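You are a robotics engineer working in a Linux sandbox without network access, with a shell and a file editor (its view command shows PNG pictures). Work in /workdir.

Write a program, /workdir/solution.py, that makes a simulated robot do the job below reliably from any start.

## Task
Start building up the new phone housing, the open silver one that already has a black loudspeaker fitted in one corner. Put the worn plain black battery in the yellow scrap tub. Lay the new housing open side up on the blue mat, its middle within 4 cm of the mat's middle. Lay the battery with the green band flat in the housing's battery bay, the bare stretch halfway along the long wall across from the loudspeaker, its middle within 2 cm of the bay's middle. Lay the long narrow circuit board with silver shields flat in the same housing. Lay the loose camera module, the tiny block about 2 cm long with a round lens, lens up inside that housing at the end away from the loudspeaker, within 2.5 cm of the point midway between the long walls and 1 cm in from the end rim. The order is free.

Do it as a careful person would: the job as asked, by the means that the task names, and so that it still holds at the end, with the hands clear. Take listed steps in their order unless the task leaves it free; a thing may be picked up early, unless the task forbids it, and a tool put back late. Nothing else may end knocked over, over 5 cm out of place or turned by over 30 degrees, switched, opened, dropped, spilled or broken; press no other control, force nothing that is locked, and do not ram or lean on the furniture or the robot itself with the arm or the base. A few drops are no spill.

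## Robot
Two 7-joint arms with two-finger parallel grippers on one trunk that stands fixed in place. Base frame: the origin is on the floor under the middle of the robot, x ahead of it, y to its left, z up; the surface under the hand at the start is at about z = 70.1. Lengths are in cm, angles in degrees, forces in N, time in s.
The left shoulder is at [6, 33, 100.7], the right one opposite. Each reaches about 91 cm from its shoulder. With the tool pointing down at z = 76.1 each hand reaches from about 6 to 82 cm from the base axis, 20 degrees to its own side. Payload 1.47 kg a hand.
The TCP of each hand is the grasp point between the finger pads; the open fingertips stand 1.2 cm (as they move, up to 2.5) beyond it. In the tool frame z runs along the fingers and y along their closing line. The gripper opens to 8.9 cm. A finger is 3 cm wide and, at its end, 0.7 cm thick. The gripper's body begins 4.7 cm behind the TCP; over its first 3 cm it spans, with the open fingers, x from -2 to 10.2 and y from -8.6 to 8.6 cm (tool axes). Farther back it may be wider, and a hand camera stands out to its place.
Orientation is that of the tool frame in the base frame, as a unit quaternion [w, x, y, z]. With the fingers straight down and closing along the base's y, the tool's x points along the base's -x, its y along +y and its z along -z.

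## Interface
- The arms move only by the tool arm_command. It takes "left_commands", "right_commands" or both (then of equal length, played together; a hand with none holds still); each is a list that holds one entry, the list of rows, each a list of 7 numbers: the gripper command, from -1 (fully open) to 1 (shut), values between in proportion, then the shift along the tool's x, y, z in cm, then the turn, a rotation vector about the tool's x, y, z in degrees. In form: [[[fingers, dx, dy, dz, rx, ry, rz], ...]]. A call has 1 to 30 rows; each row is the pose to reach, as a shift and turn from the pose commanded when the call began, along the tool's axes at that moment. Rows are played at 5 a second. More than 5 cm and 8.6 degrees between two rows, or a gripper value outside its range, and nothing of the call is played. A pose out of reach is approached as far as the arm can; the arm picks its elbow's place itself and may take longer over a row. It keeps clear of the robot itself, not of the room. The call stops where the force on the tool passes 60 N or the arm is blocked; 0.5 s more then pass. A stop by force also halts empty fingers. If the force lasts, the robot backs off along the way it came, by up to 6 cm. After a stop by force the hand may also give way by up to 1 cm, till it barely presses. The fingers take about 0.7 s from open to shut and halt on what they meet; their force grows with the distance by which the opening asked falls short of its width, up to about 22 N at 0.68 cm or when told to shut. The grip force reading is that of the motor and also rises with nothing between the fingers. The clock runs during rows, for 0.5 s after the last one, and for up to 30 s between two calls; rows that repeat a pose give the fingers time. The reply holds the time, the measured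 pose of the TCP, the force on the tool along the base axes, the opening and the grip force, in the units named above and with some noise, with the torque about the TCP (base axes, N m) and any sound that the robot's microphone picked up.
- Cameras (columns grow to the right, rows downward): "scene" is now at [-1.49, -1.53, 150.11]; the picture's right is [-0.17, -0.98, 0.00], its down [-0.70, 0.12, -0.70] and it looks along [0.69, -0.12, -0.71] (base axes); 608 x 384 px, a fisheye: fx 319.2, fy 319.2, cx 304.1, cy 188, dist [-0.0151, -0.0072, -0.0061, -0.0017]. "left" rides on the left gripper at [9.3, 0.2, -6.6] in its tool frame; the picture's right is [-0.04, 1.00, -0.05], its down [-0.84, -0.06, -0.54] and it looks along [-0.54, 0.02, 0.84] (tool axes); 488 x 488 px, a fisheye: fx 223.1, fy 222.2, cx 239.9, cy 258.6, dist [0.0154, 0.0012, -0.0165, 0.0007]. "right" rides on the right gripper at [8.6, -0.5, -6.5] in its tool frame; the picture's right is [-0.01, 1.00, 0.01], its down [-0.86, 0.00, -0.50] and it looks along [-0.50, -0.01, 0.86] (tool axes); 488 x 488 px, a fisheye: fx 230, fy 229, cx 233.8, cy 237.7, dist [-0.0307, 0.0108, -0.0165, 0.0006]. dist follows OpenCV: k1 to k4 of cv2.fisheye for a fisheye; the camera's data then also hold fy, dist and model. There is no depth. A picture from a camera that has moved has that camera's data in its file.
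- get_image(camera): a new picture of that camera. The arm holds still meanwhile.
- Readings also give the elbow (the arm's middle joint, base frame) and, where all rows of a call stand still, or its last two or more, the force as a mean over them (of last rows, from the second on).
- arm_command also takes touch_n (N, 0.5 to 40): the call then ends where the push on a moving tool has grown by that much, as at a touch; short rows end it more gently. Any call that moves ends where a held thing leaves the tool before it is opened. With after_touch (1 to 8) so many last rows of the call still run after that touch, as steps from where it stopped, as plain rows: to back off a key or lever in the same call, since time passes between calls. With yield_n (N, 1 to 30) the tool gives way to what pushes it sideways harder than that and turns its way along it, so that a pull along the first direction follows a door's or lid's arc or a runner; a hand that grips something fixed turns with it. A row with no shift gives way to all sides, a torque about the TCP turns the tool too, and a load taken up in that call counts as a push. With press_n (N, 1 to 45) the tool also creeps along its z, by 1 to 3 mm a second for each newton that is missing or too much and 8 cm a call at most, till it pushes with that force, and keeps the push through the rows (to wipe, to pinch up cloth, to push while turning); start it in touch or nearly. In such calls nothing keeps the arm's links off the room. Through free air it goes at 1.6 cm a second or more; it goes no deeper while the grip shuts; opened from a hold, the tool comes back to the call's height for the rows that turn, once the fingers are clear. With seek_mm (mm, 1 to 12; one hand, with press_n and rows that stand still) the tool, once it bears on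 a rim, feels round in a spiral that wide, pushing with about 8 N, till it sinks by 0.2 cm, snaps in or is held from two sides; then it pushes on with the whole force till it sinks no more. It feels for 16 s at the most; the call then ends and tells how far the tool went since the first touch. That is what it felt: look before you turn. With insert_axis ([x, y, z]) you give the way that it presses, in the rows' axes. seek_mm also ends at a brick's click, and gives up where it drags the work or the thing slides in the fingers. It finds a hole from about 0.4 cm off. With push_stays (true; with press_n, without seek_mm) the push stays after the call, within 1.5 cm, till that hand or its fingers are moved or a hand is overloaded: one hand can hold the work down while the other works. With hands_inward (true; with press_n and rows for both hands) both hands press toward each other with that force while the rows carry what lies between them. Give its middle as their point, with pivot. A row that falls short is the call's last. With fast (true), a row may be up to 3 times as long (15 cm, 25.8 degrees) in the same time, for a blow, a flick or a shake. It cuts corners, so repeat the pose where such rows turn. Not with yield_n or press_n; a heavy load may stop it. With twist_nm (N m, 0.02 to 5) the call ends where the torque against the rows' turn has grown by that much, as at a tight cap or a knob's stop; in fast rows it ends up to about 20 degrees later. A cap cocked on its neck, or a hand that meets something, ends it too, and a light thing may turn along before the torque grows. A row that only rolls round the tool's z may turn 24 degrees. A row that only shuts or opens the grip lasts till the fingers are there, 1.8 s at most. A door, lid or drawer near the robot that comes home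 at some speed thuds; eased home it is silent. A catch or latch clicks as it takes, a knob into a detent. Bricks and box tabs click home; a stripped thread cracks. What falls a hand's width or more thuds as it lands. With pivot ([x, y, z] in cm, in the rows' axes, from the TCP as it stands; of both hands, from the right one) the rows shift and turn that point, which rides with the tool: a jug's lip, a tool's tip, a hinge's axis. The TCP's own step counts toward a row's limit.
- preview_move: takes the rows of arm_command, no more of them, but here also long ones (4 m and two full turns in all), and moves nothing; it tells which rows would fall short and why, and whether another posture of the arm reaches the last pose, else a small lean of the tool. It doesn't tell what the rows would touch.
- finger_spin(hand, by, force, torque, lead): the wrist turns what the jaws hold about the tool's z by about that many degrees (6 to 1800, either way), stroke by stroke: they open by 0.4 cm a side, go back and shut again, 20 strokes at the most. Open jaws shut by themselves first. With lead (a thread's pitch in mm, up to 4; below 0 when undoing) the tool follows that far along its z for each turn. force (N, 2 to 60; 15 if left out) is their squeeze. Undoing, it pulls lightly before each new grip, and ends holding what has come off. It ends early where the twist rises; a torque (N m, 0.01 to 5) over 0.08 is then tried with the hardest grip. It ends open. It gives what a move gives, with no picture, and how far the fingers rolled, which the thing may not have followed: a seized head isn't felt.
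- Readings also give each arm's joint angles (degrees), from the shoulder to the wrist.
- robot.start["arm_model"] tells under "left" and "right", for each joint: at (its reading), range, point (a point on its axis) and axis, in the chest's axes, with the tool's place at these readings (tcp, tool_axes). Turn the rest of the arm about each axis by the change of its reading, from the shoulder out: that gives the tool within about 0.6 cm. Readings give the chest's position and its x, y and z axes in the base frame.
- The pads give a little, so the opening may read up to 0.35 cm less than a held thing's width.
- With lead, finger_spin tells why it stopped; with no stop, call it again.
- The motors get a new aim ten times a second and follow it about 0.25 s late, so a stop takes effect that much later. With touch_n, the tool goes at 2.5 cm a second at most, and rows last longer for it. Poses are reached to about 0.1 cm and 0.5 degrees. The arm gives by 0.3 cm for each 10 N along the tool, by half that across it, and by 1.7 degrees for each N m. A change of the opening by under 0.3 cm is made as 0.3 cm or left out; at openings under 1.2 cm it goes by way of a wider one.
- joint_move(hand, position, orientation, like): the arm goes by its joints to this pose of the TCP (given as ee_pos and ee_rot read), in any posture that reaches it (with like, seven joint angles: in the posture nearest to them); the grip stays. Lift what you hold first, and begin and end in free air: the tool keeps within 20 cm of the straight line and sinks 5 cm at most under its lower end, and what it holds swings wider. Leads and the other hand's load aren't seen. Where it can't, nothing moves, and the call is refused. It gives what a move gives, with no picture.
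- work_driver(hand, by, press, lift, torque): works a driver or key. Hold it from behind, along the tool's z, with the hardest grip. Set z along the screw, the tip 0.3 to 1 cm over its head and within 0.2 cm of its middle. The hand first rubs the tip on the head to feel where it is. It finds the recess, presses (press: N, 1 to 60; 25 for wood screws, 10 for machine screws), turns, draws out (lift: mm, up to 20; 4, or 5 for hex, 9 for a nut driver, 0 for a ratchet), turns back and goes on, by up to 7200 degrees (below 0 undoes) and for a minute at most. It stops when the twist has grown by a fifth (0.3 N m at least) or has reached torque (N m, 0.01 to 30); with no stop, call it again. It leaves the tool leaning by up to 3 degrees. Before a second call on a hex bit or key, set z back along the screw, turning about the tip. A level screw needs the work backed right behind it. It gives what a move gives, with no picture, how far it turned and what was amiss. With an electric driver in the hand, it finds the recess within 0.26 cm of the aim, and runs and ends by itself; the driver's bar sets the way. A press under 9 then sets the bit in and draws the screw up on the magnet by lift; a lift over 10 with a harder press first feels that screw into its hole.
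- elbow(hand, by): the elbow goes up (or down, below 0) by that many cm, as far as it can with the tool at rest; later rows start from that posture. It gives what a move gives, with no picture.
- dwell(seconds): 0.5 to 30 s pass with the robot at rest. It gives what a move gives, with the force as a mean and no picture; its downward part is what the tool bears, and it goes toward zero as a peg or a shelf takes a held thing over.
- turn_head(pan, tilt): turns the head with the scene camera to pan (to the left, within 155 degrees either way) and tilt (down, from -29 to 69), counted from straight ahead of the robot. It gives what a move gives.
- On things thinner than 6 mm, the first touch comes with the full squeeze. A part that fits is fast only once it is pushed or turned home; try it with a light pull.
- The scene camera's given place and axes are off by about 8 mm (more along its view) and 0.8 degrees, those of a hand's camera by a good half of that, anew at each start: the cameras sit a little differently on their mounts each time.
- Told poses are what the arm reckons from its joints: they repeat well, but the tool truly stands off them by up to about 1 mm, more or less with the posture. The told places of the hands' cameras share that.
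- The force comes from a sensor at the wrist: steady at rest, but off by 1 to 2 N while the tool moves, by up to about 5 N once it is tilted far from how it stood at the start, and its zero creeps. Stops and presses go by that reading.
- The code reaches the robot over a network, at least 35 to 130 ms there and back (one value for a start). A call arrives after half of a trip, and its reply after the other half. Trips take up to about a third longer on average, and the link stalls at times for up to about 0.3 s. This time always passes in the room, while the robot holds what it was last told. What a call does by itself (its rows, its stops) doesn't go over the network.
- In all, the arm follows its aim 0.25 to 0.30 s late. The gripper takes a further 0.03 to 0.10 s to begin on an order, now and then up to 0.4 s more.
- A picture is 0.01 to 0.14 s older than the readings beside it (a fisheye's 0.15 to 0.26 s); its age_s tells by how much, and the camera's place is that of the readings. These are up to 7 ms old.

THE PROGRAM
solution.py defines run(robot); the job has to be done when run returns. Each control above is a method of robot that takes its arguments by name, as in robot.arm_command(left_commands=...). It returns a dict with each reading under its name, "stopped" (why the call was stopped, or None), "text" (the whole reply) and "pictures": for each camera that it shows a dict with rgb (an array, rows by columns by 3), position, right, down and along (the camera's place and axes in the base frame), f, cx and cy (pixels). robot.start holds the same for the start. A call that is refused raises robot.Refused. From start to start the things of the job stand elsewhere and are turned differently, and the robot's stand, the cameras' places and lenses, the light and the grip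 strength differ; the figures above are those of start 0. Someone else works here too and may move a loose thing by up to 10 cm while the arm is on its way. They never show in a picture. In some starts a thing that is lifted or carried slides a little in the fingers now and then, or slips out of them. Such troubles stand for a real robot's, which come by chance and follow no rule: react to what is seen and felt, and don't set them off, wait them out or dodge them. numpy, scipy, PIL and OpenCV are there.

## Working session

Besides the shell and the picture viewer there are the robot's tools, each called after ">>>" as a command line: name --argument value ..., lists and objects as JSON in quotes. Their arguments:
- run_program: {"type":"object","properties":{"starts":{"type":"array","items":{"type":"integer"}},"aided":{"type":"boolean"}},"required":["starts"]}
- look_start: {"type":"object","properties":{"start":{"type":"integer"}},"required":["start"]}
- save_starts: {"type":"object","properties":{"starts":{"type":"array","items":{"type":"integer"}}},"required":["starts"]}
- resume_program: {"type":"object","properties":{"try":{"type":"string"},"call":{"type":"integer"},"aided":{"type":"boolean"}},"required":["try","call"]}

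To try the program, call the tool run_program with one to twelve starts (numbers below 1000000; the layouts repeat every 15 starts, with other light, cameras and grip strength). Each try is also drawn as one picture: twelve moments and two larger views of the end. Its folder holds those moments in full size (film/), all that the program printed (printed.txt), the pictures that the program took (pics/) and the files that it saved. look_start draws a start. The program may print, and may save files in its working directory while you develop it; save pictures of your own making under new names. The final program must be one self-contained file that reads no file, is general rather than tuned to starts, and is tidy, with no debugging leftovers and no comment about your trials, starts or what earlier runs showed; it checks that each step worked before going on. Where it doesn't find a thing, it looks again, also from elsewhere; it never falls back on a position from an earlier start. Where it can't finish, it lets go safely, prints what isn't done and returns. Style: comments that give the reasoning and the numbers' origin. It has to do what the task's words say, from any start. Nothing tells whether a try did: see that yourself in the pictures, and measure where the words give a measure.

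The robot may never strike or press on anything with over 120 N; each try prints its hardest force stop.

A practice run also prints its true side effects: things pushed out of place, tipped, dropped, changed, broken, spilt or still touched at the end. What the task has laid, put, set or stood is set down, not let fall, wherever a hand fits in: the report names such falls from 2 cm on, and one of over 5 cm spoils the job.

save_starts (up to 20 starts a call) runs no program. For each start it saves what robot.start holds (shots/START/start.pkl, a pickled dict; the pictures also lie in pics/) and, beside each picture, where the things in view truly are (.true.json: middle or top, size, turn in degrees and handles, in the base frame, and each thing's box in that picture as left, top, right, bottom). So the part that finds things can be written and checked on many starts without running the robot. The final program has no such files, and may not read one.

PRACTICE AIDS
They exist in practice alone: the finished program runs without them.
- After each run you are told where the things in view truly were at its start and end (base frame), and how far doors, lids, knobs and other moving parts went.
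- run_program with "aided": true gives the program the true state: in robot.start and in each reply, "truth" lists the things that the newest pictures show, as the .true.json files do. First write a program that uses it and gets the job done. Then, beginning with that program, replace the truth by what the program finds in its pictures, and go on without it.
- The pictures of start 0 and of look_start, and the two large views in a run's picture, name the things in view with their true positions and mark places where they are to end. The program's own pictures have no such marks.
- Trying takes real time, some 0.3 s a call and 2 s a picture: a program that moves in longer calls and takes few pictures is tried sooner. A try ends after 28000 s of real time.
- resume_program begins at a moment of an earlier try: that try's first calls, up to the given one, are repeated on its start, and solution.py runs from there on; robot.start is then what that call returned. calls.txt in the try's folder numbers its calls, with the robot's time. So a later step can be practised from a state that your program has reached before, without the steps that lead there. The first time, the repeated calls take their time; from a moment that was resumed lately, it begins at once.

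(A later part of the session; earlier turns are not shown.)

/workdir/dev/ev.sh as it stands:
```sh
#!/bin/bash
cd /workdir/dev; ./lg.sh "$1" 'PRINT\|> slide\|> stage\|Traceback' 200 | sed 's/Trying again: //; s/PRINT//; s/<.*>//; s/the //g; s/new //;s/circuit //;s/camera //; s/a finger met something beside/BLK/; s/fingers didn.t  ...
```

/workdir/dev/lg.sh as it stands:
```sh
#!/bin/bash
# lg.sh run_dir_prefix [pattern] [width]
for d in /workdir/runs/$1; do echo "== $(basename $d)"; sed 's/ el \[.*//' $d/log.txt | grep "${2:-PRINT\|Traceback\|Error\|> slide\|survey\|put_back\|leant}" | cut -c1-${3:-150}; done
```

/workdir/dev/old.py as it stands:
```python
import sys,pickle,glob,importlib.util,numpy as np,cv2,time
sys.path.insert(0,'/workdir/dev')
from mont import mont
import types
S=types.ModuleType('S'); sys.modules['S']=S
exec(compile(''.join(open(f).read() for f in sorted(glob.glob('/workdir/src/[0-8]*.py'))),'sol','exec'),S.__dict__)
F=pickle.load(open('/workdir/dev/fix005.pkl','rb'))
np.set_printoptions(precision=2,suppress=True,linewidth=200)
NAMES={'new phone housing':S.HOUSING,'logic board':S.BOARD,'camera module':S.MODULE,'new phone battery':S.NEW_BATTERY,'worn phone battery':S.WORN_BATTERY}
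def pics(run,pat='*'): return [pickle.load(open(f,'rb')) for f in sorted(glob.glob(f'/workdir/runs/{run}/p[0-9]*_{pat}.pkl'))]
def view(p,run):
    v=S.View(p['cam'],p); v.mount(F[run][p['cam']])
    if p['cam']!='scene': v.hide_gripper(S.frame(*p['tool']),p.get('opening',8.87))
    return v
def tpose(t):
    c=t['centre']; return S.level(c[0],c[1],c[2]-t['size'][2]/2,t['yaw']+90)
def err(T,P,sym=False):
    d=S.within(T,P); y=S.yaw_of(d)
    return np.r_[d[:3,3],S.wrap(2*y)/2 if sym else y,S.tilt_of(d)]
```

>>> run_program --starts '[145,151,152,153,155,156]' --aided true

```text
start 145: the program ran to its end; ended at 880 s after 642 calls; force stops 0; side effects: none; picture: runs/020_start145/film.png
truly, at the start (base frame, cm): worn phone battery middle [55.2, -8.8, 71.3], turned -93.0 degrees; scrap tub top [73.7, -31.9, 71.3], turned 69.0 degrees; new phone housing middle [49.8, 21.8, 74.3], turned -89.0 degrees; blue silicone mat middle [53.3, 3.6, 71.1], turned -97.0 degrees; new phone battery middle [76.8, -6.9, 71.1], turned -82.0 degrees; new housing battery bay top [49.1, 23.1, 74.1], turned -89.0 degrees; logic board middle [76.2, 0.5, 71.0], turned -133.0 degrees; camera module middle [66.1, 10.4, 71.4], turned 99.0 degrees; new housing bracket seat top [56.5, 22.3, 74.1], turned -89.0 degrees; brass screwdriver with a blue ring middle [49.3, -14.4, 71.8], turned -83.0 degrees; blue ringed driver swivel cap middle [43.1, -15.2, 71.8], turned to 0.0 degrees (shut 0.0, open 360.0); cable bracket middle [63.5, -10.5, 71.3], turned -84.0 degrees; tweezer leg middle [41.2, -16.6, 71.7], turned to -0.0 degrees (shut 0.0, open 3.0); curved tweezers middle [42.1, -16.7, 71.4], turned -30.0 degrees; vibration motor middle [65.0, -1.5, 71.3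], turned -86.0 degrees; new charging board middle [42.7, 22.7, 74.3], turned -89.0 degrees
truly, at the end (base frame, cm): worn phone battery middle [73.7, -31.9, 71.5], turned -112.0 degrees; scrap tub top [73.7, -31.9, 71.3], turned 69.0 degrees; new phone housing middle [53.7, 3.4, 71.5], turned -172.0 degrees; blue silicone mat middle [53.3, 3.6, 71.1], turned -97.0 degrees; new phone battery middle [54.5, 4.8, 71.4], turned 7.0 degrees; new housing battery bay top [54.9, 4.2, 71.2], turned -172.0 degrees; logic board middle [52.4, 1.0, 71.5], turned -172.0 degrees; camera module middle [54.2, -1.7, 71.5], turned 90.0 degrees; new housing bracket seat top [55.0, -3.3, 71.2], turned -172.0 degrees; ribbed driver swivel cap middle [47.3, 21.9, 72.0], turned to -0.0 degrees (shut 0.0, open 360.0); teal driver swivel cap middle [46.7, 20.6, 72.0], turned to -0.0 degrees (shut 0.0, open 360.0); tool case lid middle [50.9, 21.0, 73.8], turned to -0.0 degrees (shut 0.0, open 178.0); faceted driver swivel cap middle [45.4, 19.2, 71.9], turned to -0.0 degrees (shut 0.0, open 360.0); tweezer leg middle [41.2, -16.6, 71.7], turned to -0.0 degrees (shut 0.0, open 3.0); curved tweezers middle [42.1, -16.7, 71.4], turned -30.0 degrees; pale green cable tie middle [49.8, 31.1, 68.1], turned 132.0 degrees
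truly, parts that move: blue ringed driver swivel cap turns from 0 (shut) to 360 (open) degrees: 0 at the start, 0 to 0 on the way, 0 at the end; tweezer leg turns from 0 (shut) to 3 (open) degrees: -0 at the start, -0 to -0 on the way, -0 at the end; tool case lid turns from 0 (shut) to 178 (open) degrees: -0 at the start, -0 to -0 on the way, -0 at the end; faceted driver swivel cap turns from 0 (shut) to 360 (open) degrees: 0 at the start, 0 to 0 on the way, -0 at the end; black ringed driver swivel cap turns from 0 (shut) to 360 (open) degrees: -0 at the start, -0 to -0 on the way, -0 at the end; clear drawer slides from -42 (shut) to 130 (open) mm: 0 at the start, 0 to 0 on the way, 0 at the end; teal driver swivel cap turns from 0 (shut) to 360 (open) degrees: -0 at the start, -0 to -0 on the way, -0 at the end; ribbed driver swivel cap turns from 0 (shut) to 360 (open) degrees: -0 at the start, -0 to -0 on the way, -0 at the end
Done: all five parts were seen in their places.

start 151: the program ran to its end; ended at 978 s after 677 calls; force stops 0; side effects: none; picture: runs/020_start151/film.png
truly, at the start (base frame, cm): worn phone battery middle [49.4, 0.2, 70.3], turned 81.0 degrees; scrap tub top [68.3, -29.3, 70.2], turned -40.0 degrees; new phone housing middle [39.5, 28.5, 73.3], turned -78.0 degrees; blue silicone mat middle [46.5, 12.0, 70.1], turned -91.0 degrees; new phone battery middle [70.4, -15.8, 70.0], turned -96.0 degrees; new housing battery bay top [38.6, 29.6, 73.0], turned -78.0 degrees; logic board middle [72.3, 8.5, 70.0], turned -174.0 degrees; camera module middle [58.8, 20.1, 70.4], turned -85.0 degrees; new housing bracket seat top [46.0, 30.3, 73.1], turned -78.0 degrees; yellow scrap tub middle [68.3, -29.3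, 72.0], turned -40.0 degrees; tool case lid middle [40.7, 28.0, 72.8], turned to -0.0 degrees (shut 0.0, open 178.0); cracked loudspeaker middle [34.8, 25.1, 73.2], turned -78.0 degrees; small red and white brush middle [44.9, 24.9, 70.7], turned 101.0 degrees; bamboo probe stick middle [44.6, 25.6, 70.6], turned 103.0 degrees; clear tool case middle [40.7, 28.1, 71.2], turned -79.0 degrees; new charging board middle [32.4, 28.0, 73.2], turned -78.0 degrees
truly, at the end (base frame, cm): worn phone battery middle [68.3, -29.4, 70.4], turned 139.0 degrees; scrap tub top [68.3, -29.3, 70.2], turned -40.0 degrees; new phone housing middle [46.1, 10.8, 70.4], turned -163.0 degrees; blue silicone mat middle [46.5, 12.0, 70.1], turned -91.0 degrees; new phone battery middle [47.3, 12.3, 70.4], turned 17.0 degrees; new housing battery bay top [47.2, 11.8, 70.2], turned -163.0 degrees; logic board middle [45.2, 8.3, 70.5], turned -162.0 degrees; camera module middle [47.4, 5.9, 70.5], turned -78.0 degrees; new housing bracket seat top [48.5, 4.4, 70.2], turned -163.0 degrees; tool case lid middle [40.8, 28.0, 72.8], turned to -0.0 degrees (shut 0.0, open 178.0); ribbed driver swivel cap middle [37.0, 28.1, 70.9], turned to 0.0 degrees (shut 0.0, open 360.0); teal driver swivel cap middle [36.8, 26.7, 70.9], turned to -0.0 degrees (shut 0.0, open 360.0); ribbed silver screwdriver middle [42.8, 30.4, 71.0], turned -68.0 degrees; faceted driver swivel cap middle [35.8, 25.1, 70.9], turned to 0.0 degrees (shut 0.0, open 360.0); teal screwdriver middle [42.6, 29.0, 70.9], turned -69.0 degrees; clear tool case middle [40.7, 28.0, 71.2], turned -79.0 degrees
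truly, parts that move: tool case lid turns from 0 (shut) to 178 (open) degrees: -0 at the start, -0 to -0 on the way, -0 at the end; tweezer leg turns from 0 (shut) to 3 (open) degrees: -0 at the start, -0 to -0 on the way, -0 at the end; black ringed driver swivel cap turns from 0 (shut) to 360 (open) degrees: -0 at the start, -0 to -0 on the way, -0 at the end; clear drawer slides from -42 (shut) to 130 (open) mm: 0 at the start, 0 to 0 on the way, 0 at the end; blue ringed driver swivel cap turns from 0 (shut) to 360 (open) degrees: 0 at the start, 0 to 0 on the way, -0 at the end; spray bottle trigger turns from 0 (shut) to 20 (open) degrees: -0 at the start, -0 to -0 on the way, -0 at the end; faceted driver swivel cap turns from 0 (shut) to 360 (open) degrees: 0 at the start, 0 to 0 on the way, 0 at the end; extractor rotor turns from 0 (shut) to 360 (open) degrees: -0 at the start, -0 to -0 on the way, -0 at the end
Done: all five parts were seen in their places.

start 152: the program ran to its end; ended at 2604 s after 1895 calls; force stops 0; side effects: none; picture: runs/020_start152/film.png
truly, at the start (base frame, cm): worn phone battery middle [50.1, -0.8, 71.0], turned -90.0 degrees; scrap tub top [65.7, -21.5, 71.0], turned 113.0 degrees; new phone housing middle [43.1, 28.5, 74.1], turned -77.0 degrees; blue silicone mat middle [47.6, 11.3, 70.9], turned -94.0 degrees; new phone battery middle [72.3, 5.2, 70.8], turned -99.0 degrees; new housing battery bay top [42.2, 29.6, 73.8], turned -77.0 degrees; logic board middle [70.8, 13.0, 70.7], turned -113.0 degrees; camera module middle [60.1, 18.9, 71.1], turned -75.0 degrees; new housing bracket seat top [49.6, 30.4, 73.9], turned -77.0 degrees; brass screwdriver with a blue ring middle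 [44.5, -6.9, 71.6], turned -80.0 degrees; blue ringed driver swivel cap middle [38.4, -8.0, 71.6], turned to 0.0 degrees (shut 0.0, open 360.0); tweezer leg middle [36.6, -9.4, 71.4], turned to -0.0 degrees (shut 0.0, open 3.0); curved tweezers middle [37.5, -9.5, 71.1], turned -27.0 degrees; cable bracket middle [58.5, -2.3, 71.0], turned -81.0 degrees; tool case lid middle [44.4, 28.0, 73.5], turned to -0.0 degrees (shut 0.0, open 178.0); new charging board middle [36.1, 27.9, 74.0], turned -77.0 degrees
truly, at the end (base frame, cm): worn phone battery middle [65.6, -21.3, 71.2], turned -70.0 degrees; scrap tub top [65.6, -21.4, 71.0], turned 113.0 degrees; new phone housing middle [49.0, 11.0, 71.2], turned -163.0 degrees; blue silicone mat middle [48.3, 11.2, 70.9], turned -94.0 degrees; new phone battery middle [56.0, 22.6, 71.0], turned 177.0 degrees; new housing battery bay top [50.1, 12.0, 71.0], turned -163.0 degrees; logic board middle [43.8, 7.3, 71.0], turned 21.0 degrees; camera module middle [50.3, 6.2, 71.2], turned -73.0 degrees; new housing bracket seat top [51.4, 4.6, 71.0], turned -163.0 degrees; tool case lid middle [44.4, 29.0, 73.6], turned to -0.0 degrees (shut 0.0, open 178.0); ribbed driver swivel cap middle [40.6, 28.3, 71.7], turned to 0.0 degrees (shut 0.0, open 360.0); teal driver swivel cap middle [40.6, 26.9, 71.7], turned to 0.0 degrees (shut 0.0, open 360.0); ribbed silver screwdriver middle [46.0, 31.6, 71.8], turned -59.0 degrees; faceted driver swivel cap middle [39.9, 25.2, 71.6], turned to 0.0 degrees (shut 0.0, open 360.0); teal screwdriver middle [46.0, 30.1, 71.8], turned -59.0 degrees; clear tool case middle [44.4, 29.0, 72.0], turned -68.0 degrees
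truly, parts that move: blue ringed driver swivel cap turns from 0 (shut) to 360 (open) degrees: 0 at the start, 0 to 0.3 on the way, 0.3 at the end; tweezer leg turns from 0 (shut) to 3 (open) degrees: -0 at the start, -0 to -0 on the way, -0 at the end; tool case lid turns from 0 (shut) to 178 (open) degrees: -0 at the start, -0 to -0 on the way, -0 at the end; faceted driver swivel cap turns from 0 (shut) to 360 (open) degrees: 0 at the start, 0 to 0 on the way, 0 at the end; black ringed driver swivel cap turns from 0 (shut) to 360 (open) degrees: -0 at the start, -15 to 0.2 on the way, -15 at the end; clear drawer slides from -42 (shut) to 130 (open) mm: 0 at the start, 0 to 0 on the way, 0 at the end; teal driver swivel cap turns from 0 (shut) to 360 (open) degrees: -0 at the start, -0 to -0 on the way, 0 at the end; ribbed driver swivel cap turns from 0 (shut) to 360 (open) degrees: 0 at the start, 0 to 0 on the way, 0 at the end
Not done: laying the new battery in its bay (the new battery wouldn't come to lie right)
Not done: laying the circuit board in the housing (the circuit board isn't to be found)

start 153: the program ran to its end; ended at 612 s after 416 calls; force stops 0; side effects: none; picture: runs/020_start153/film.png
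truly, at the start (base frame, cm): worn phone battery middle [57.0, 1.7, 70.6], turned 88.0 degrees; scrap tub top [74.7, -20.2, 70.6], turned 23.0 degrees; new phone housing middle [49.2, 30.8, 73.6], turned -86.0 degrees; blue silicone mat middle [54.3, 13.9, 70.4], turned -92.0 degrees; new phone battery middle [78.1, 1.4, 70.4], turned -68.0 degrees; new housing battery bay top [48.5, 32.0, 73.4], turned -86.0 degrees; logic board middle [76.4, 8.6, 70.3], turned 122.0 degrees; new housing bracket seat top [55.9, 31.7, 73.4], turned -86.0 degrees; tool case lid middle [50.3, 30.1, 73.1], turned to -0.0 degrees (shut 0.0, open 178.0); new charging board middle [42.1, 31.3, 73.6], turned -86.0 degrees; cracked loudspeaker middle [44.0, 28.1, 73.5], turned -86.0 degrees; clear tool case middle [50.3, 30.2, 71.5], turned -87.0 degrees; faceted silver screwdriver middle [51.2, 29.0, 71.3], turned -81.0 degrees; faceted driver swivel cap middle [45.0, 28.0, 71.2], turned to 0.0 degrees (shut 0.0, open 360.0); small red and white brush middle [54.0, 26.5, 71.0], turned 93.0 degrees; bamboo probe stick middle [53.8, 27.2, 70.9], turned 95.0 degrees
truly, at the end (base frame, cm): worn phone battery middle [74.7, -20.2, 70.8], turned 24.0 degrees; scrap tub top [74.7, -20.2, 70.6], turned 24.0 degrees; new phone housing middle [54.8, 13.9, 70.8], turned -168.0 degrees; blue silicone mat middle [54.3, 13.9, 70.4], turned -92.0 degrees; new phone battery middle [55.6, 15.1, 70.7], turned 13.0 degrees; new housing battery bay top [55.9, 14.7, 70.6], turned -168.0 degrees; logic board middle [53.6, 11.5, 70.8], turned -168.0 degrees; camera module middle [55.4, 8.9, 70.8], turned -80.0 degrees; new housing bracket seat top [56.6, 7.3, 70.6], turned -168.0 degrees; ribbed driver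 swivel cap middle [46.7, 30.7, 71.3], turned to -0.0 degrees (shut 0.0, open 360.0); faceted driver swivel cap middle [45.0, 27.9, 71.2], turned to -0.0 degrees (shut 0.0, open 360.0); teal driver swivel cap middle [46.2, 29.4, 71.3], turned to -0.0 degrees (shut 0.0, open 360.0); tool case lid middle [50.3, 30.1, 73.1], turned to -0.0 degrees (shut 0.0, open 178.0); clear tool case middle [50.3, 30.2, 71.5], turned -87.0 degrees; faceted silver screwdriver middle [51.2, 28.9, 71.3], turned -81.0 degrees; ribbed silver screwdriver middle [52.7, 32.2, 71.3], turned -76.0 degrees
truly, parts that move: tool case lid turns from 0 (shut) to 178 (open) degrees: -0 at the start, -0 to -0 on the way, -0 at the end; faceted driver swivel cap turns from 0 (shut) to 360 (open) degrees: 0 at the start, 0 to 0 on the way, -0 at the end; blue ringed driver swivel cap turns from 0 (shut) to 360 (open) degrees: 0 at the start, 0 to 0 on the way, 0 at the end; tweezer leg turns from 0 (shut) to 3 (open) degrees: -0 at the start, -0 to -0 on the way, -0 at the end; black ringed driver swivel cap turns from 0 (shut) to 360 (open) degrees: -0 at the start, -0 to -0 on the way, -0 at the end; clear drawer slides from -42 (shut) to 130 (open) mm: 0 at the start, 0 to 0 on the way, 0 at the end; teal driver swivel cap turns from 0 (shut) to 360 (open) degrees: -0 at the start, -0 to -0 on the way, -0 at the end; ribbed driver swivel cap turns from 0 (shut) to 360 (open) degrees: -0 at the start, -0 to -0 on the way, -0 at the end
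Done: all five parts were seen in their places.

start 155: the program ran to its end; ended at 1395 s after 885 calls; force stops 0; side effects: battery new doesn't lie flat; picture: runs/020_start155/film.png
truly, at the start (base frame, cm): worn phone battery middle [54.0, -6.8, 71.7], turned -91.0 degrees; scrap tub top [65.2, -37.7, 71.7], turned -100.0 degrees; new phone housing middle [45.5, 22.1, 74.7], turned -83.0 degrees; blue silicone mat middle [51.4, 5.5, 71.5], turned -95.0 degrees; new phone battery middle [76.8, -0.7, 71.4], turned -78.0 degrees; new housing battery bay top [44.7, 23.3, 74.5], turned -83.0 degrees; logic board middle [80.6, 5.0, 71.4], turned 74.0 degrees; new housing bracket seat top [52.2, 23.4, 74.5], turned -83.0 degrees; new charging board middle [38.4, 22.2, 74.6], turned -83.0 degrees; cracked loudspeaker middle [40.5, 19.1, 74.6], turned -83.0 degrees; tool case lid middle [46.7, 21.5, 74.2], turned to -0.0 degrees (shut 0.0, open 178.0); brass screwdriver with a blue ring middle [48.1, -12.7, 72.2], turned -81.0 degrees; tweezer leg middle [40.1, -15.1, 72.1], turned to -0.0 degrees (shut 0.0, open 3.0); curved tweezers middle [41.0, -15.2, 71.8], turned -28.0 degrees; faceted silver screwdriver middle [47.6, 20.4, 72.3], turned -78.0 degrees; clear tool case middle [46.7, 21.6, 72.6], turned -84.0 degrees
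truly, at the end (base frame, cm): worn phone battery middle [65.1, -37.6, 71.8], turned -101.0 degrees; scrap tub top [65.2, -37.7, 71.7], turned -100.0 degrees; new phone housing middle [53.4, 5.3, 71.9], turned -169.0 degrees; blue silicone mat middle [51.4, 5.5, 71.5], turned -95.0 degrees; new phone battery middle [55.7, 6.8, 72.2], turned 11.0 degrees; new housing battery bay top [54.5, 6.1, 71.6], turned -169.0 degrees; logic board middle [52.4, 2.8, 71.9], turned -163.0 degrees; camera module middle [54.4, 0.4, 71.9], turned 100.0 degrees; new housing bracket seat top [55.0, -1.3, 71.6], turned -169.0 degrees; tool case lid middle [46.7, 21.5, 74.2], turned to -0.0 degrees (shut 0.0, open 178.0); teal driver swivel cap middle [42.7, 20.5, 72.3], turned to -0.0 degrees (shut 0.0, open 360.0); faceted driver swivel cap middle [41.5, 19.0, 72.3], turned to -0.0 degrees (shut 0.0, open 360.0); ribbed silver screwdriver middle [49.0, 23.7, 72.4], turned -73.0 degrees; pale green cable tie middle [47.0, 32.9, 68.5], turned 134.0 degrees; clear tool case middle [46.7, 21.5, 72.6], turned -84.0 degrees; teal screwdriver middle [48.7, 22.3, 72.4], turned -74.0 degrees
truly, parts that move: tool case lid turns from 0 (shut) to 178 (open) degrees: -0 at the start, -0 to -0 on the way, -0 at the end; tweezer leg turns from 0 (shut) to 3 (open) degrees: -0 at the start, -0 to -0 on the way, -0 at the end; black ringed driver swivel cap turns from 0 (shut) to 360 (open) degrees: -0 at the start, -0 to -0 on the way, -0 at the end; clear drawer slides from -42 (shut) to 130 (open) mm: 0 at the start, 0 to 0 on the way, 0 at the end; blue ringed driver swivel cap turns from 0 (shut) to 360 (open) degrees: 0 at the start, 0 to 0 on the way, 0 at the end; faceted driver swivel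 cap turns from 0 (shut) to 360 (open) degrees: 0 at the start, 0 to 0 on the way, -0 at the end; teal driver swivel cap turns from 0 (shut) to 360 (open) degrees: -0 at the start, -0 to -0 on the way, -0 at the end; ribbed driver swivel cap turns from 0 (shut) to 360 (open) degrees: 0 at the start, 0 to 0 on the way, -0 at the end
Not done: laying the new battery in its bay (the new battery wouldn't come to lie right)

start 156: the program ran to its end; ended at 595 s after 389 calls; force stops 0; side effects: none; picture: runs/020_start156/film.png
truly, at the start (base frame, cm): worn phone battery middle [47.2, -12.7, 70.2], turned 91.0 degrees; scrap tub top [56.2, -38.3, 70.2], turned 60.0 degrees; new phone housing middle [42.2, 17.6, 73.2], turned -87.0 degrees; blue silicone mat middle [46.0, 0.0, 70.0], turned -99.0 degrees; new phone battery middle [68.3, -13.9, 69.9], turned -110.0 degrees; new housing battery bay top [41.6, 18.9, 73.0], turned -87.0 degrees; logic board middle [70.4, -3.2, 69.9], turned -119.0 degrees; camera module middle [59.4, 5.7, 70.3], turned -81.0 degrees; new housing bracket seat top [49.0, 18.4, 73.0], turned -87.0 degrees; new loudspeaker middle [60.2, 13.0, 70.2], turned -9.0 degrees; tool case lid middle [43.4, 16.9, 72.7], turned to -0.0 degrees (shut 0.0, open 178.0); bamboo probe stick middle [46.8, 13.9, 70.5], turned 94.0 degrees; small red and white brush middle [47.0, 13.2, 70.6], turned 92.0 degrees; faceted silver screwdriver middle [44.2, 15.7, 70.8], turned -82.0 degrees; clear tool case middle [43.4, 17.0, 71.1], turned -88.0 degrees; blue phone middle [62.9, 38.3, 70.2], turned -29.0 degrees
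truly, at the end (base frame, cm): worn phone battery middle [56.1, -38.3, 70.4], turned 60.0 degrees; scrap tub top [56.2, -38.3, 70.2], turned 60.0 degrees; new phone housing middle [45.7, -0.2, 70.4], turned -175.0 degrees; blue silicone mat middle [46.0, 0.0, 70.0], turned -99.0 degrees; new phone battery middle [46.8, 0.9, 70.3], turned 5.0 degrees; new housing battery bay top [46.9, 0.5, 70.1], turned -175.0 degrees; logic board middle [44.4, -2.6, 70.4], turned -174.0 degrees; camera module middle [46.8, -5.2, 70.4], turned -90.0 degrees; new housing bracket seat top [46.6, -6.9, 70.1], turned -175.0 degrees; tweezer leg middle [33.0, -19.6, 70.6], turned to -0.0 degrees (shut 0.0, open 3.0); curved tweezers middle [33.9, -19.8, 70.3], turned -33.0 degrees; blue ringed driver swivel cap middle [35.0, -18.4, 70.7], turned to 0.0 degrees (shut 0.0, open 360.0); tool case lid middle [43.4, 16.8, 72.7], turned to -0.0 degrees (shut 0.0, open 178.0); ribbed driver swivel cap middle [39.7, 17.6, 70.9], turned to 0.0 degrees (shut 0.0, open 360.0); brass screwdriver with a blue ring middle [41.2, -17.9, 70.7], turned -85.0 degrees; teal driver swivel cap middle [39.3, 16.3, 70.8], turned to -0.0 degrees (shut 0.0, open 360.0)
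truly, parts that move: tool case lid turns from 0 (shut) to 178 (open) degrees: -0 at the start, -0 to -0 on the way, -0 at the end; blue ringed driver swivel cap turns from 0 (shut) to 360 (open) degrees: 0 at the start, 0 to 0 on the way, 0 at the end; tweezer leg turns from 0 (shut) to 3 (open) degrees: -0 at the start, -0 to -0 on the way, -0 at the end; black ringed driver swivel cap turns from 0 (shut) to 360 (open) degrees: -0 at the start, -0 to -0 on the way, -0 at the end; clear drawer slides from -42 (shut) to 130 (open) mm: 0 at the start, 0 to 0 on the way, 0 at the end; faceted driver swivel cap turns from 0 (shut) to 360 (open) degrees: 0 at the start, 0 to 0 on the way, 0 at the end; teal driver swivel cap turns from 0 (shut) to 360 (open) degrees: -0 at the start, -0 to -0 on the way, -0 at the end; ribbed driver swivel cap turns from 0 (shut) to 360 (open) degrees: 0 at the start, 0 to 0 on the way, 0 at the end
Done: all five parts were seen in their places.
```

```bash
cd /workdir; dev/ev.sh '020*' 420; cd dev; for s in 145 151; do echo == $s; python3 tr.py 020_start$s 225 2000 | grep -v "^[0-9]* module T" | awk '{ if ($2=="board" && $3=="T" && NF<14) next; print}' | cut -c1-230; done
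```

```text
020_start145: 88 worn bat GONE;256 board SLIP;301 board SLIP;343 MISS board;392 DROP board 4.52;394 board SLIP;415 MISS board;436 MISS board;457 MISS board;467 sl board;481 board doesn't budge;501 MISS board;573 DROP bat 4.03;575 bat SLIP;641 DONE;
020_start151: 235 DROP board 5.01;237 board SLIP;258 MISS board;279 MISS board;300 MISS board;321 MISS board;331 sl board;371 place for board has moved;385 sl module;628 DROP bat 1.47;630 bat SLIP;641 sl bat;677 DONE;
020_start152: 93 MISS worn bat;267 DROP board 3.29;269 board SLIP;338 bat SLIP;373 BLK bat;401 sl board;440 BLK bat;488 place for bat has moved;521 sl board;573 place for bat has moved;626 place for bat has moved;679 place for bat has moved;712 sl bat 0;746 place for bat has moved;799 place for bat has moved;846 MISS bat;874 sl bat 0;913 BLK bat;948 BLK bat;983 BLK bat;1011 sl bat 0;1043 sl bat 1;1092 MISS bat;1133 M
020_start153: 228 DROP board 2.93;230 board SLIP;301 DROP bat 3.77;303 bat SLIP;333 place for bat has moved;379 sl bat;416 DONE;
020_start155: 236 DROP board 0.70;238 board SLIP;279 DROP bat 1.48;281 bat SLIP;293 sl bat;320 MISS bat;337 BLK bat;360 MISS bat;370 bat doesn't budge;379 sl bat;406 MISS bat;416 sl board;430 sl bat;457 MISS bat;467 sl board;481 sl bat;508 MISS bat;518 sl board;532 sl bat;559 MISS bat;582 MISS bat;605 MISS bat;615 bat doesn't budge;624 sl bat;651 MISS bat;661 sl board;675 sl bat;702 MISS bat;725 MISS bat;748 MISS bat
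020_start156: 235 DROP board 0.93;237 board SLIP;247 sl board;326 DROP bat 2.13;328 bat SLIP;338 sl bat;354 sl bat;389 DONE;

== 145

241 board F <6.24 22.71 -0.17 y38.9> <6.31 22.64 -0.30 y39.0> 0 boar G(0.3) [' t20.0>'] f-0.07 f0.07 ! stopped in row 4 (left hand): the held o0.84  board slipped out of fi|
285 board F <5.56 19.99 -0.19 y14.2> <5.63 19.91 -0.30 y14.0> 0 boar G(0.3) [' t15.0>'] f0.15 f0.09 ! stopped in row 6 (left hand): the held o0.84  board slipped out of fi|
330 board F <3.73 13.54 0.34 y-0.7> <3.82 13.50 0.20 y-1.0> 3 boar G(0.3)  ! left hand out of reach, approached as  f0.15 f0.11 o2.60  fingers didn't close on|
372 board F <3.72 13.91 0.34 y-1.4 t5.3> <3.87 13.90 0.20 y-1.0> 0 boar G(-3)  f-0.05 f0.02 f-0.05 o1.79  test drop board 4.52|o1.01  board slipped out of fi|
404 board F <2.18 3.00 0.57 y-0.2 t9.4> <2.13 2.93 0.50 y-0.0> 9 boar G(0.3)  f0.03 f0.25 o2.52  fingers didn't close on|
425 board F <2.17 2.98 0.57 y-0.4 t9.4> <2.13 2.93 0.50 y-0.0> 9 boar G(-3)  f-0.00 f0.25 o2.55  fingers didn't close on|
446 board F <2.16 2.64 0.54 y1.1 t8.6> <2.04 2.67 0.40 y1.0> 9 boar G(1.7)  f0.06 f0.26 o2.60  fingers didn't close on|
467 board F <2.09 2.81 0.52 y2.2 t8.0> <2.05 2.77 0.50 y3.0> 9 slide boar  f-0.05 
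481 board F <2.10 2.82 0.52 y1.3 t8.3> <2.05 2.77 0.50 y2.0> 9 o8.88  board doesn't budge|
490 board F <2.10 2.82 0.51 y1.4 t7.8> <2.05 2.77 0.50 y2.0> 9 boar G(0.3)  f0.03 f0.27 o2.55  fingers didn't close on|
511 board F <2.09 2.72 0.50 y0.8 t7.5> <2.09 2.64 0.40 y1.0> 9 boar G(-3)  f0.02 f-0.25 ! stopped in row 2 (left hand): the held f0.07 f-0.03 
552 battery F <13.46 21.55 -0.27 y89.3> <13.43 21.54 -0.20 y90.0> 0 batt G(0) [' t15.0>'] f-0.04 f0.06 ! stopped in row 2 (right hand): the hel f0.01 o4.20  test drop battery 4.03|o3.44  battery slipped out of |! left hand out of 
587 battery F <-1.00 5.12 0.40 y179.8 t6.5> <-0.99 5.19 0.40 y-179.0> 12 batt G(0)  f0.07 f-0.16 f-0.03 f-0.00 
620 battery T <-1.28 1.11 0.04 y179.3> <-1.28 0.99 0.10 y179.0> 0 
630  worn battery -> <73.63 -31.89 71.17 y-22.1>  ERR [-0.07 -0.02 -0.18] yaw -0.1 truetilt 0 
640 battery T <-1.28 1.11 0.04 y179.3> <-1.28 0.99 0.10 y179.0> 0 o8.88  Done: all five parts we|
== 151
f-0.03 o1.81  test drop board 5.01|o1.00  board slipped out of fi|
247 board F <2.28 3.31 0.61 y-2.2 t11.9> <2.25 3.25 0.50 y-2.0> 12 boar G(0.3) [' t11.9>'] f-0.01 f-0.05 o2.57  fingers didn't close on|
268 board F <2.28 3.26 0.59 y-1.5 t12.5> <2.21 3.24 0.50 y-1.0> 12 boar G(0.3) [' t12.5>'] f0.03 f0.02 o2.48  fingers didn't close on|
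289 board F <2.24 3.27 0.60 y-0.9 t14.9> <2.21 3.24 0.50 y-1.0> 12 boar G(-3) [' t14.9>'] f0.05 f0.13 o2.57  fingers didn't close on|
310 board F <2.25 2.99 0.51 y-1.8 t8.7> <2.23 2.92 0.50 y-2.0> 9 boar G(1.7)  f-0.00 f0.11 o2.48  fingers didn't close on|
331 board F <2.27 2.74 0.46 y-3.8 t8.2> <2.25 2.61 0.50 y-3.0> 9 slide boar  f-0.29 
354 board F <2.29 2.55 0.42 y-5.2 t8.1> <2.34 2.53 0.40 y-5.0> 9 boar G(0.3)  f0.01 f-0.38 ! stopped in row 2 (left hand): the held f0.01 o1.81  place for board has mov|f-0.30 
385 module F <4.97 -0.83 0.16 y92.7> <4.99 -0.79 0.20 y90.0> 0 slide modu  f-0.21 ! left hand out of reach, approached as  
566 board F <2.11 2.04 0.30 y-5.1> <2.07 1.98 0.20 y-5.0> 1 boar G(0.3)  f0.01 f-0.25 f0.03 
607 battery F <32.55 15.45 -0.29 y66.7> <32.54 15.46 -0.20 y67.0> 0 batt G(0)  f-0.01 f-0.03 ! stopped in row 2 (right hand): the hel f-0.01 o4.21  test drop battery 1.47|o3.40  battery slipped out of |
641 battery F <-0.77 2.20 0.36 y179.9 t9.6> <-0.78 2.23 0.50 y180.0> 10 slide batt  f-0.04 
655 battery T <-1.01 1.52 -0.01 y179.8> <-1.08 1.59 0.20 y180.0> 0 ! right hand out of reach, approached as 
666  worn battery -> <68.28 -29.33 70.32 y48.9>  ERR [-0.04 -0.06  0.07] yaw -0.1 truetilt 0 
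676 battery T <-1.01 1.52 -0.01 y179.8> <-1.08 1.59 0.20 y180.0> 0 o8.88  Done: all five parts we|
```

```bash
cd /workdir/dev; f(){ python3 tr.py $1 $2 $3 | grep -v "^[0-9]* module T" | sed 's/! stopped in row[^f]*//; s/! [a-z]* hand out of[^|f]*//' | awk '{ if ($2=="board" && $3=="T" && NF<14) next; print}' | cut -c1-200; }; f 020_start152 260 720; f 020_start155 236 510; grep -A12 "^ *293 .*> slide" ../runs/020_start155/log.txt | cut -c1-130;  grep -A8 "^ *467 .*> slide" ../runs/020_start145/log.txt | cut -c1-130
```

```text
f0.09 o1.81  test drop board 3.29|o1.00  board slipped out of fi|
279 board F <2.18 1.86 0.28 y-0.2> <2.09 1.84 0.20 y-0.0> 1 boar G(0.3)  f0.02 f-0.12 ft hand): the held f-0.02 
318 battery F <10.76 23.03 -0.27 y69.3> <10.70 23.08 -0.20 y70.0> 0 batt G(0) [' t10.0>'] f-0.02 f0.08 ft hand): the held ! stopped in row 1 (left hand): the held f2.12 o3.48  battery slipped out of |
366 battery F <-0.99 6.74 0.09 y4.1> <-1.04 6.72 0.20 y5.0> 2 batt G(0)  f-0.01 f0.61 o5.40  a finger met something |
401 board F <1.98 -1.93 0.24 y0.0> <2.07 -1.93 0.20 y1.0> 4 slide boar  f0.00 
433 battery F <-1.29 6.38 0.01 y3.5> <-1.31 6.37 0.20 y4.0> 2 batt G(0)  f-0.02 f0.66 o5.32  a finger met something |
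468 battery F <-1.24 6.44 0.01 y2.7> <-1.31 6.37 0.20 y4.0> 2 batt G(-2.8)  f0.07 f0.19 f0.02 o4.35  place for battery has m|f0.15 
521 board F <2.61 -1.50 0.18 y1.9> <2.62 -1.48 0.20 y2.0> 5 slide boar  f0.01 
553 battery F <-1.12 6.05 0.24 y0.2 t5.0> <-1.07 6.04 0.20 y-0.0> 2 batt G(0)  f0.01 f0.02 f0.05 o4.35  place for battery has m|f0.03 
606 battery F <-1.11 6.06 0.20 y0.2 t4.7> <-1.10 5.94 0.20 y-0.0> 2 batt G(-2.8)  f-0.05 f0.02 f0.03 o4.35  place for battery has m|f-0.04 
659 battery F <-1.02 6.05 0.23 y0.1 t5.1> <-0.89 5.93 0.20 y0.0> 2 batt G(2.8)  f-0.04 f-0.00 f0.01 o4.35  place for battery has m|f0.00 
712 battery F <-1.07 6.05 0.25 y0.2 t5.4> <-1.09 5.99 0.20 y0.0> 2 slide batt  0 f-0.12 
o1.79  test drop board 0.70|o1.00  board slipped out of fi|
258 battery F <10.75 24.08 -0.24 y91.4> <10.75 24.10 -0.30 y92.0> 0 batt G(0) [' t20.0>'] f-0.03 f-0.09 f-0.00 o4.20  test drop battery 1.48|o3.41  battery slipped out of |
293 battery F <-0.69 2.29 0.44 y-179.0 t11.8> <-0.62 2.24 0.50 y-179.0> 9 slide batt  f-0.17 
307 battery F <-0.71 2.20 0.39 y-179.8 t11.8> <-0.72 2.26 0.40 y180.0> 9 batt G(0) [' t11.8>'] f-0.08 f0.55 o5.36  fingers didn't close on|
330 battery F <-0.62 2.51 0.48 y177.0 t12.1> <-0.59 2.44 0.50 y177.0> 9 batt G(-2.8) [' t12.1>'] f-0.03 f0.65 o5.32  a finger met something |
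347 battery F <-0.61 2.50 0.49 y176.9 t12.1> <-0.59 2.44 0.50 y177.0> 9 batt G(2.8) [' t12.1>'] f-0.03 f0.20 ft hand): the held o5.32  fingers didn't close on|
370 battery F <-0.60 2.87 0.55 y173.3 t13.1> <-0.63 2.75 0.50 y173.0> 10 o8.88  battery doesn't budge|
379 battery F <-0.61 2.87 0.55 y173.2 t12.8> <-0.63 2.75 0.50 y173.0> 10 slide batt  f-0.16 
393 battery F <-0.88 2.08 0.31 y-180.0 t11.5> <-0.87 1.98 0.40 y180.0> 9 batt G(0) [' t11.5>'] f-0.00 f0.56 o5.24  fingers didn't close on|
416 board F <2.56 -0.79 0.17 y4.1> <2.51 -0.75 0.20 y4.0> 1 slide boar  f-0.13 
430 battery F <-0.89 2.08 0.30 y-179.9 t11.3> <-0.85 2.08 0.40 y180.0> 9 slide batt  f-0.09 
444 battery F <-0.89 2.10 0.31 y-179.9 t11.4> <-0.85 2.08 0.40 y180.0> 9 batt G(0) [' t11.4>'] f0.04 f0.56 o5.24  fingers didn't close on|
467 board F <2.53 -0.98 0.19 y4.2> <2.47 -0.94 0.20 y4.0> 1 slide boar  f-0.14 
481 battery F <-0.93 2.05 0.33 y-179.8 t11.5> <-0.97 2.00 0.40 y180.0> 9 slide batt  f-0.11 
495 battery F <-0.94 2.07 0.32 y-179.9 t11.4> <-0.97 2.00 0.40 y180.0> 9 batt G(0) [' t11.4>'] f-0.05 f0.55 o5.24  fingers didn't close on|
293 407.5 > slide  new battery <53.40 6.75 72.11 y101.1 t11.8> <52.23 6.85 71.64 y100.1 t0.0>
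294 421.4       . arm_c l [52.57  6.67 80.53] o 0.00 F [-0.1 -0.5  0.3] M [ 0.04 -0.02  0.  ] el [ 21.  28. 126.] J [ 14  22  18 1
295 426.7       . arm_c l [52.33  6.69 74.68] o 0.00 F [-0.4  0.1  1.3] M [0.   0.   0.01] el [ 24.  26. 124.] J [ 17  30  13 120 
296 428.0       . arm_c l [52.33  6.67 74.68] o 0.00 F [-0.4 -0.4  1. ] M [ 0.   -0.01  0.01] el [ 24.  26. 124.] J [ 17  30  13 1
296 428.0 = feel left <52.44 6.68 74.85 y-78.9 t11.8> -> -0.17 (0.0s) 
297 429.4       . arm_c l [51.88  6.93 74.62] o 0.00 F [0.3 0.3 3.7] M [ 0.04 -0.08 -0.03] el [ 26.  28. 123.] J [  7  33  23 115 
298 430.7       . arm_c l [51.77  6.93 80.28] o 0.00 F [-0.1 -0.4  0.1] M [ 0.06 -0.01 -0.01] el [ 23.  29. 125.] J [  5  26  26 1
299 432.9       . arm_c l [47.12  8.24 80.33] o 8.88 F [ 0.5 -0.2  0.5] M [0.04 0.08 0.02] el [ 17.  29. 128.] J [ 12  13  18 137 
302 435.1       . arm_c l [40.58  4.07 80.42] o 8.88 F [0.4 0.4 0.4] M [-0.04  0.04  0.01] el [ 14.  28. 129.] J [ 19   8  20 143 
305 437.2       . arm_c l [41.1  11.79 80.27] o 8.88 F [-0.4 -0.4  0.3] M [ 0.04 -0.06  0.02] el [ 11.  30. 130.] J [ 11   2  20 1
307 438.3    fit new housing/o [v67 v68 v69] 3 -> [0.83 <51.27 5.65 71.67 y-79.9 t0.0>] moved 0.02 ERR [0.06 0.06 0.12] yaw 0.1 tr
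307 438.3    fit new housing/o [v67 v68 v69] 4 -> [0.83 <51.29 5.65 71.69 y-79.9 t0.0>] moved 0.02 ERR [0.07 0.08 0.14] yaw 0.1 tr
307 438.3    fit new housing/o [v67 v68 v69] 6 -> [0.87 <51.33 5.68 71.79 y-79.9 t2.4>] moved 0.05 ERR [0.04 0.12 0.24] yaw 0.1 tr
467 627.3 > slide  circuit board <56.42 1.75 71.58 y-80.7 t0.0> <52.25 1.07 71.23 y-82.9 t0.0>
468 632.0       . arm_c l [55.29  1.36 80.11] o 0.00 F [-0.2 -0.7 -0.1] M [ 0.11 -0.06 -0.01] el [ 23.  22. 122.] J [ 32  34   0  
469 637.1       . arm_c l [55.13  1.15 74.23] o 0.00 F [-0.6 -0.7  0.6] M [ 0.1  -0.1  -0.01] el [ 25.  21. 120.] J [ 32  40   1 1
470 638.4       . arm_c l [55.13  1.14 74.23] o 0.00 F [-0.6 -0.6  0.6] M [ 0.09 -0.1  -0.01] el [ 25.  21. 120.] J [ 32  40   1 1
470 638.4 = feel left <55.22 1.25 74.28 y-80.7 t0.0> -> -0.05 (0.0s) 
471 644.6       . arm_c l [51.11  0.6  73.71] o 0.00 F [0.4 0.2 2.9] M [ 0.15 -0.15 -0.04] el [ 24.  21. 121.] J [ 34  36   2 108 
472 646.2       . arm_c l [51.05  0.62 79.94] o 0.00 F [-0.6 -0.5 -0.3] M [ 0.08 -0.12 -0.02] el [ 21.  23. 124.] J [ 33  28   3 1
473 648.6       . arm_c l [49.11  6.   79.72] o 8.88 F [-0.7 -0.7  0.1] M [ 0.1  -0.13  0.01] el [ 17.  25. 127.] J [ 39  17  -7 1
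476 651.0       . arm_c l [42.49  1.9  79.73] o 8.88 F [-0.6 -0.8  0. ] M [ 0.11 -0.11  0.01] el [ 14.  25. 128.] J [ 49  13  -8 1
```

```bash
cd /workdir; grep -h -B2 "housing_is_there.*False" runs/020_start15[123]/log.txt | grep -v "^--\|is_there" | sed 's/new housing/H/; s/truetilt/tt/g' | cut -c1-170 | head -12; cd dev; cat rec.py top.py | head -60;  python3 tr.py 020_start152 720 2000 | grep -v "^[0-9]* module T" | sed 's/! stopped in row[^f]*//; s/! [a-z]* hand out of[^|f]*//' | awk '{ if ($2=="board" && $3=="T" && NF<14) next; print}' | cut -c1-150
```

```text
371 532.3    inhand v82 0.84 change <0.02 0.00 -0.00 y0.0 t0.3> ERR [ 0.04  0.1  -0.08] yaw -0.0 tt 1 | nominal ERR [ 0.03  0.1  -0.08] yaw -0.0 tt 1
371 532.3    fit H/o [v82] 3 -> [0.98 <45.97 10.89 70.11 y-73.0 t0.0>] moved 0.48 ERR [-0.1  -0.01  0.06] yaw 0.0 tt 0
488 639.0    inhand v117 0.97 change <-0.02 0.00 -0.05 y-0.0 t0.3> ERR [ 0.03 -0.08 -0.15] yaw -0.3 tt 1 | nominal ERR [ 0.05 -0.08 -0.1 ] yaw -0.3 tt 1
488 639.0    fit H/o [v117] 3 -> [0.42 <47.89 10.46 70.87 y-80.9 t0.0>] moved 0.63 ERR [ 0.49  4.49 -1.18] yaw -2.9 tt 0
573 766.8    inhand v138 0.97 change <-0.06 0.00 -0.08 y0.0 t0.6> ERR [-0.02 -0.02  0.  ] yaw -0.2 tt 1 | nominal ERR [ 0.04 -0.02  0.09] yaw -0.2 tt 1
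573 766.8    fit H/o [v138] 3 -> [0.37 <48.57 10.82 70.87 y-82.5 t0.0>] moved 0.31 ERR [ 0.19  4.56 -0.98] yaw -6.5 tt 1
626 842.8    inhand v150 0.98 change <0.01 0.00 0.02 y-0.0 t0.5> ERR [-0.08 -0.09  0.03] yaw -0.7 tt 1 | nominal ERR [-0.09 -0.09  0.  ] yaw -0.7 tt 1
626 842.8    fit H/o [v150] 3 -> [0.42 <48.59 10.55 70.87 y-78.9 t0.0>] moved 0.61 ERR [ 0.43  4.42 -1.28] yaw -2.9 tt 2
679 918.8    inhand v162 0.93 change <0.05 -0.00 0.01 y0.0 t0.1> ERR [ 0.14 -0.04  0.01] yaw -0.3 tt 1 | nominal ERR [ 0.09 -0.04  0.01] yaw -0.3 tt 1
679 918.8    fit H/o [v162] 3 -> [0.51 <48.34 11.52 70.87 y-77.0 t0.0>] moved 0.67 ERR [-0.42  4.29 -0.98] yaw -2.0 tt 1
746 1028.3    inhand v177 0.96 change <0.02 -0.00 0.05 y0.0 t0.1> ERR [ 0.12 -0.1   0.07] yaw -0.0 tt 1 | nominal ERR [ 0.1  -0.1   0.02] yaw -0.0 tt 1
746 1028.3    fit H/o [v177] 3 -> [0.46 <46.74 10.56 70.87 y-75.8 t0.0>] moved 0.36 ERR [-0.02  4.39 -1.18] yaw -0.8 tt 1
from old import *
import os
def load(run,n):
    p=pickle.load(open(glob.glob(f'/workdir/runs/{run}/p{n:03d}_*.pkl')[0],'rb')); p['rgb']=cv2.imdecode(p['rgb'],1); return p
import functools
@functools.lru_cache(None)
def cast(run,cam):
    if cam=='scene': return None
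    p=pickle.load(open(sorted(glob.glob(f'/workdir/runs/{run}/p[0-9]*_{cam}.pkl'))[0],'rb')); return S.colour_cast(cv2.imdecode(p['rgb'],1).astype(np.float32))
def V(run,n):
    p=load(run,n); v=S.View(p['cam'],p,cast(run,p['cam'])); v.p=p; v.n=n
    if p['cam']!='scene':
        f=f'/workdir/runs/{run}/mounts.pkl'
        if os.path.exists(f): v.mount(pickle.load(open(f,'rb'))[p['cam']])
        v.tool=S.frame(*p['tool']); v.hide_gripper(v.tool,p['opening'])
    return v
if __name__=='__main__':  # rec.py cols scale run:n,n ...
    ims=[];lab=[]
    for a in sys.argv[3:]:
        r,ns=a.split(':')
        for n in ns.split(','): ims.append(load(r,int(n))['rgb'][:,:,::-1].copy()); lab.append(r+':'+n)
    mont(ims,int(sys.argv[1]),'/workdir/view/a.png',float(sys.argv[2]),lab)
# top.py cols size_cm cell  run:n,n@name ...  -> rectified top views around true pose of a thing
from rec import *
KEY={'h':'new phone housing','b':'logic board','m':'camera module','n':'new phone battery','w':'worn phone battery'}
ims=[];lab=[]
L,W=map(float,sys.argv[2].split('x'))
for a in sys.argv[4:]:
    a,k=a.split('@'); r,ns=a.split(':')
    for n in ns.split(','):
        v=V(r,int(n)); T=tpose(v.p['truth'][KEY[k]])
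        ims.append(v.sample(S.apply(T,S.Sheet(L,W,float(sys.argv[3]),0.2).points))[0][::-1,:,::-1].clip(0,255).astype(np.uint8).copy()); lab.append(r+':'+n)
mont(ims,int(sys.argv[1]),'/workdir/view/a.png',1.0,lab)

726 battery F <-1.04 6.09 0.10 y-0.0 t9.2> <-0.99 5.96 -0.00 y0.0> 0 batt G(0)  f-0.01 f0.01 f-0.02 o4.35  place for battery has m|f-0.02 
779 battery F <-1.09 6.06 0.12 y-0.0 t6.6> <-1.09 5.99 -0.00 y0.0> 0 batt G(-2.8)  f0.09 f0.03 f-0.11 o4.35  place for battery has m|f-0.02 
832 battery F <-1.08 6.07 0.14 y-0.1 t5.7> <-0.96 6.10 -0.00 y-0.0> 0 batt G(2.8)  f0.08 f0.09 o5.24  fingers didn't close on|
874 battery F <-1.25 6.04 0.13 y0.2 t6.9> <-1.18 6.01 -0.00 y0.0> 0 slide batt  0 f-0.13 
906 battery F <-1.49 6.90 -0.01 y-9.1> <-1.46 6.91 -0.00 y-10.0> 0 batt G(0)  f0.04 f0.78 o5.32  a finger met something |
941 battery F <-1.47 6.87 -0.07 y-9.1> <-1.49 6.82 -0.00 y-10.0> 0 batt G(-2.8)  f0.02 f0.77 o5.32  a finger met something |
976 battery F <-1.46 6.92 -0.06 y-9.2> <-1.46 6.91 -0.00 y-10.0> 0 batt G(2.8)  f0.11 f0.79 o5.32  a finger met something |
1011 battery F <-1.46 6.95 -0.06 y-9.4> <-1.56 6.94 -0.00 y-10.0> 0 slide batt  0 f0.08 
1043 battery F <-1.54 7.71 -0.06 y-18.5> <-1.67 7.69 -0.00 y-18.0> 0 slide batt  1 f0.06 
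1079 battery F <-5.71 9.08 -0.06 y-18.5> <-5.72 8.78 -0.00 y-14.0> 0 batt G(0)  f-0.01 f0.30 ft hand): the held o5.24  fingers didn't close on|
1120 battery F <-5.49 9.16 -0.03 y-18.9> <-5.39 9.14 -0.00 y-19.0> 0 batt G(-2.8)  f-0.01 f0.31 ft hand): the held o5.29  fingers didn't close on|
1161 battery F <-5.49 9.09 0.02 y-18.8> <-5.39 9.14 -0.00 y-19.0> 0 batt G(2.8)  f0.06 f0.03 o5.29  fingers didn't close on|
1203 board F <2.24 -1.90 0.23 y0.4> <2.20 -1.83 0.20 y1.0> 4 slide boar  f-0.00 
1217 board F <2.27 -1.90 0.26 y0.4> <2.30 -1.86 0.20 y1.0> 4 boar G(0.3)  f-0.05 f-0.11 ft hand): the held o2.00  place for board has mov|
1464 module F <4.98 2.81 0.15 y89.7> <4.93 2.78 0.10 y89.0> 0 modu G(-0.46)  f0.01 f0.62 o1.97  fingers didn't close on|
1488 module F <5.02 2.81 0.17 y89.7> <5.02 2.75 0.10 y89.0> 0 slide modu  f-0.03 
1522 battery F <-5.17 8.42 -0.02 y-20.3> <-5.15 8.48 -0.00 y-21.0> 0 batt G(0)  f0.03 f0.08 ft hand): the held o3.35  battery slipped out of |
1566 battery F <-5.13 8.40 -0.01 y-20.4> <-5.18 8.38 -0.00 y-21.0> 0 batt G(-2.8)  f0.01 f0.27 ft hand): the held o5.32  fingers didn't close on|
1607 battery F <-5.12 8.30 0.02 y-20.0> <-5.21 8.28 -0.00 y-21.0> 0 batt G(2.8)  f0.00 f0.69 o5.32  a finger met something |
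1642 battery F <-5.07 8.39 0.09 y-20.3> <-5.18 8.38 -0.00 y-21.0> 0 slide batt  0 f-0.05 
1674 battery F <-5.08 8.52 0.08 y-20.8> <-5.02 8.54 -0.00 y-21.0> 0 slide batt  1 f-0.08 
1690  worn battery -> <65.57 -21.41 70.87 y20.3>  ERR [-0.07 -0.1  -0.18] yaw 0.3 truetilt 0 
```

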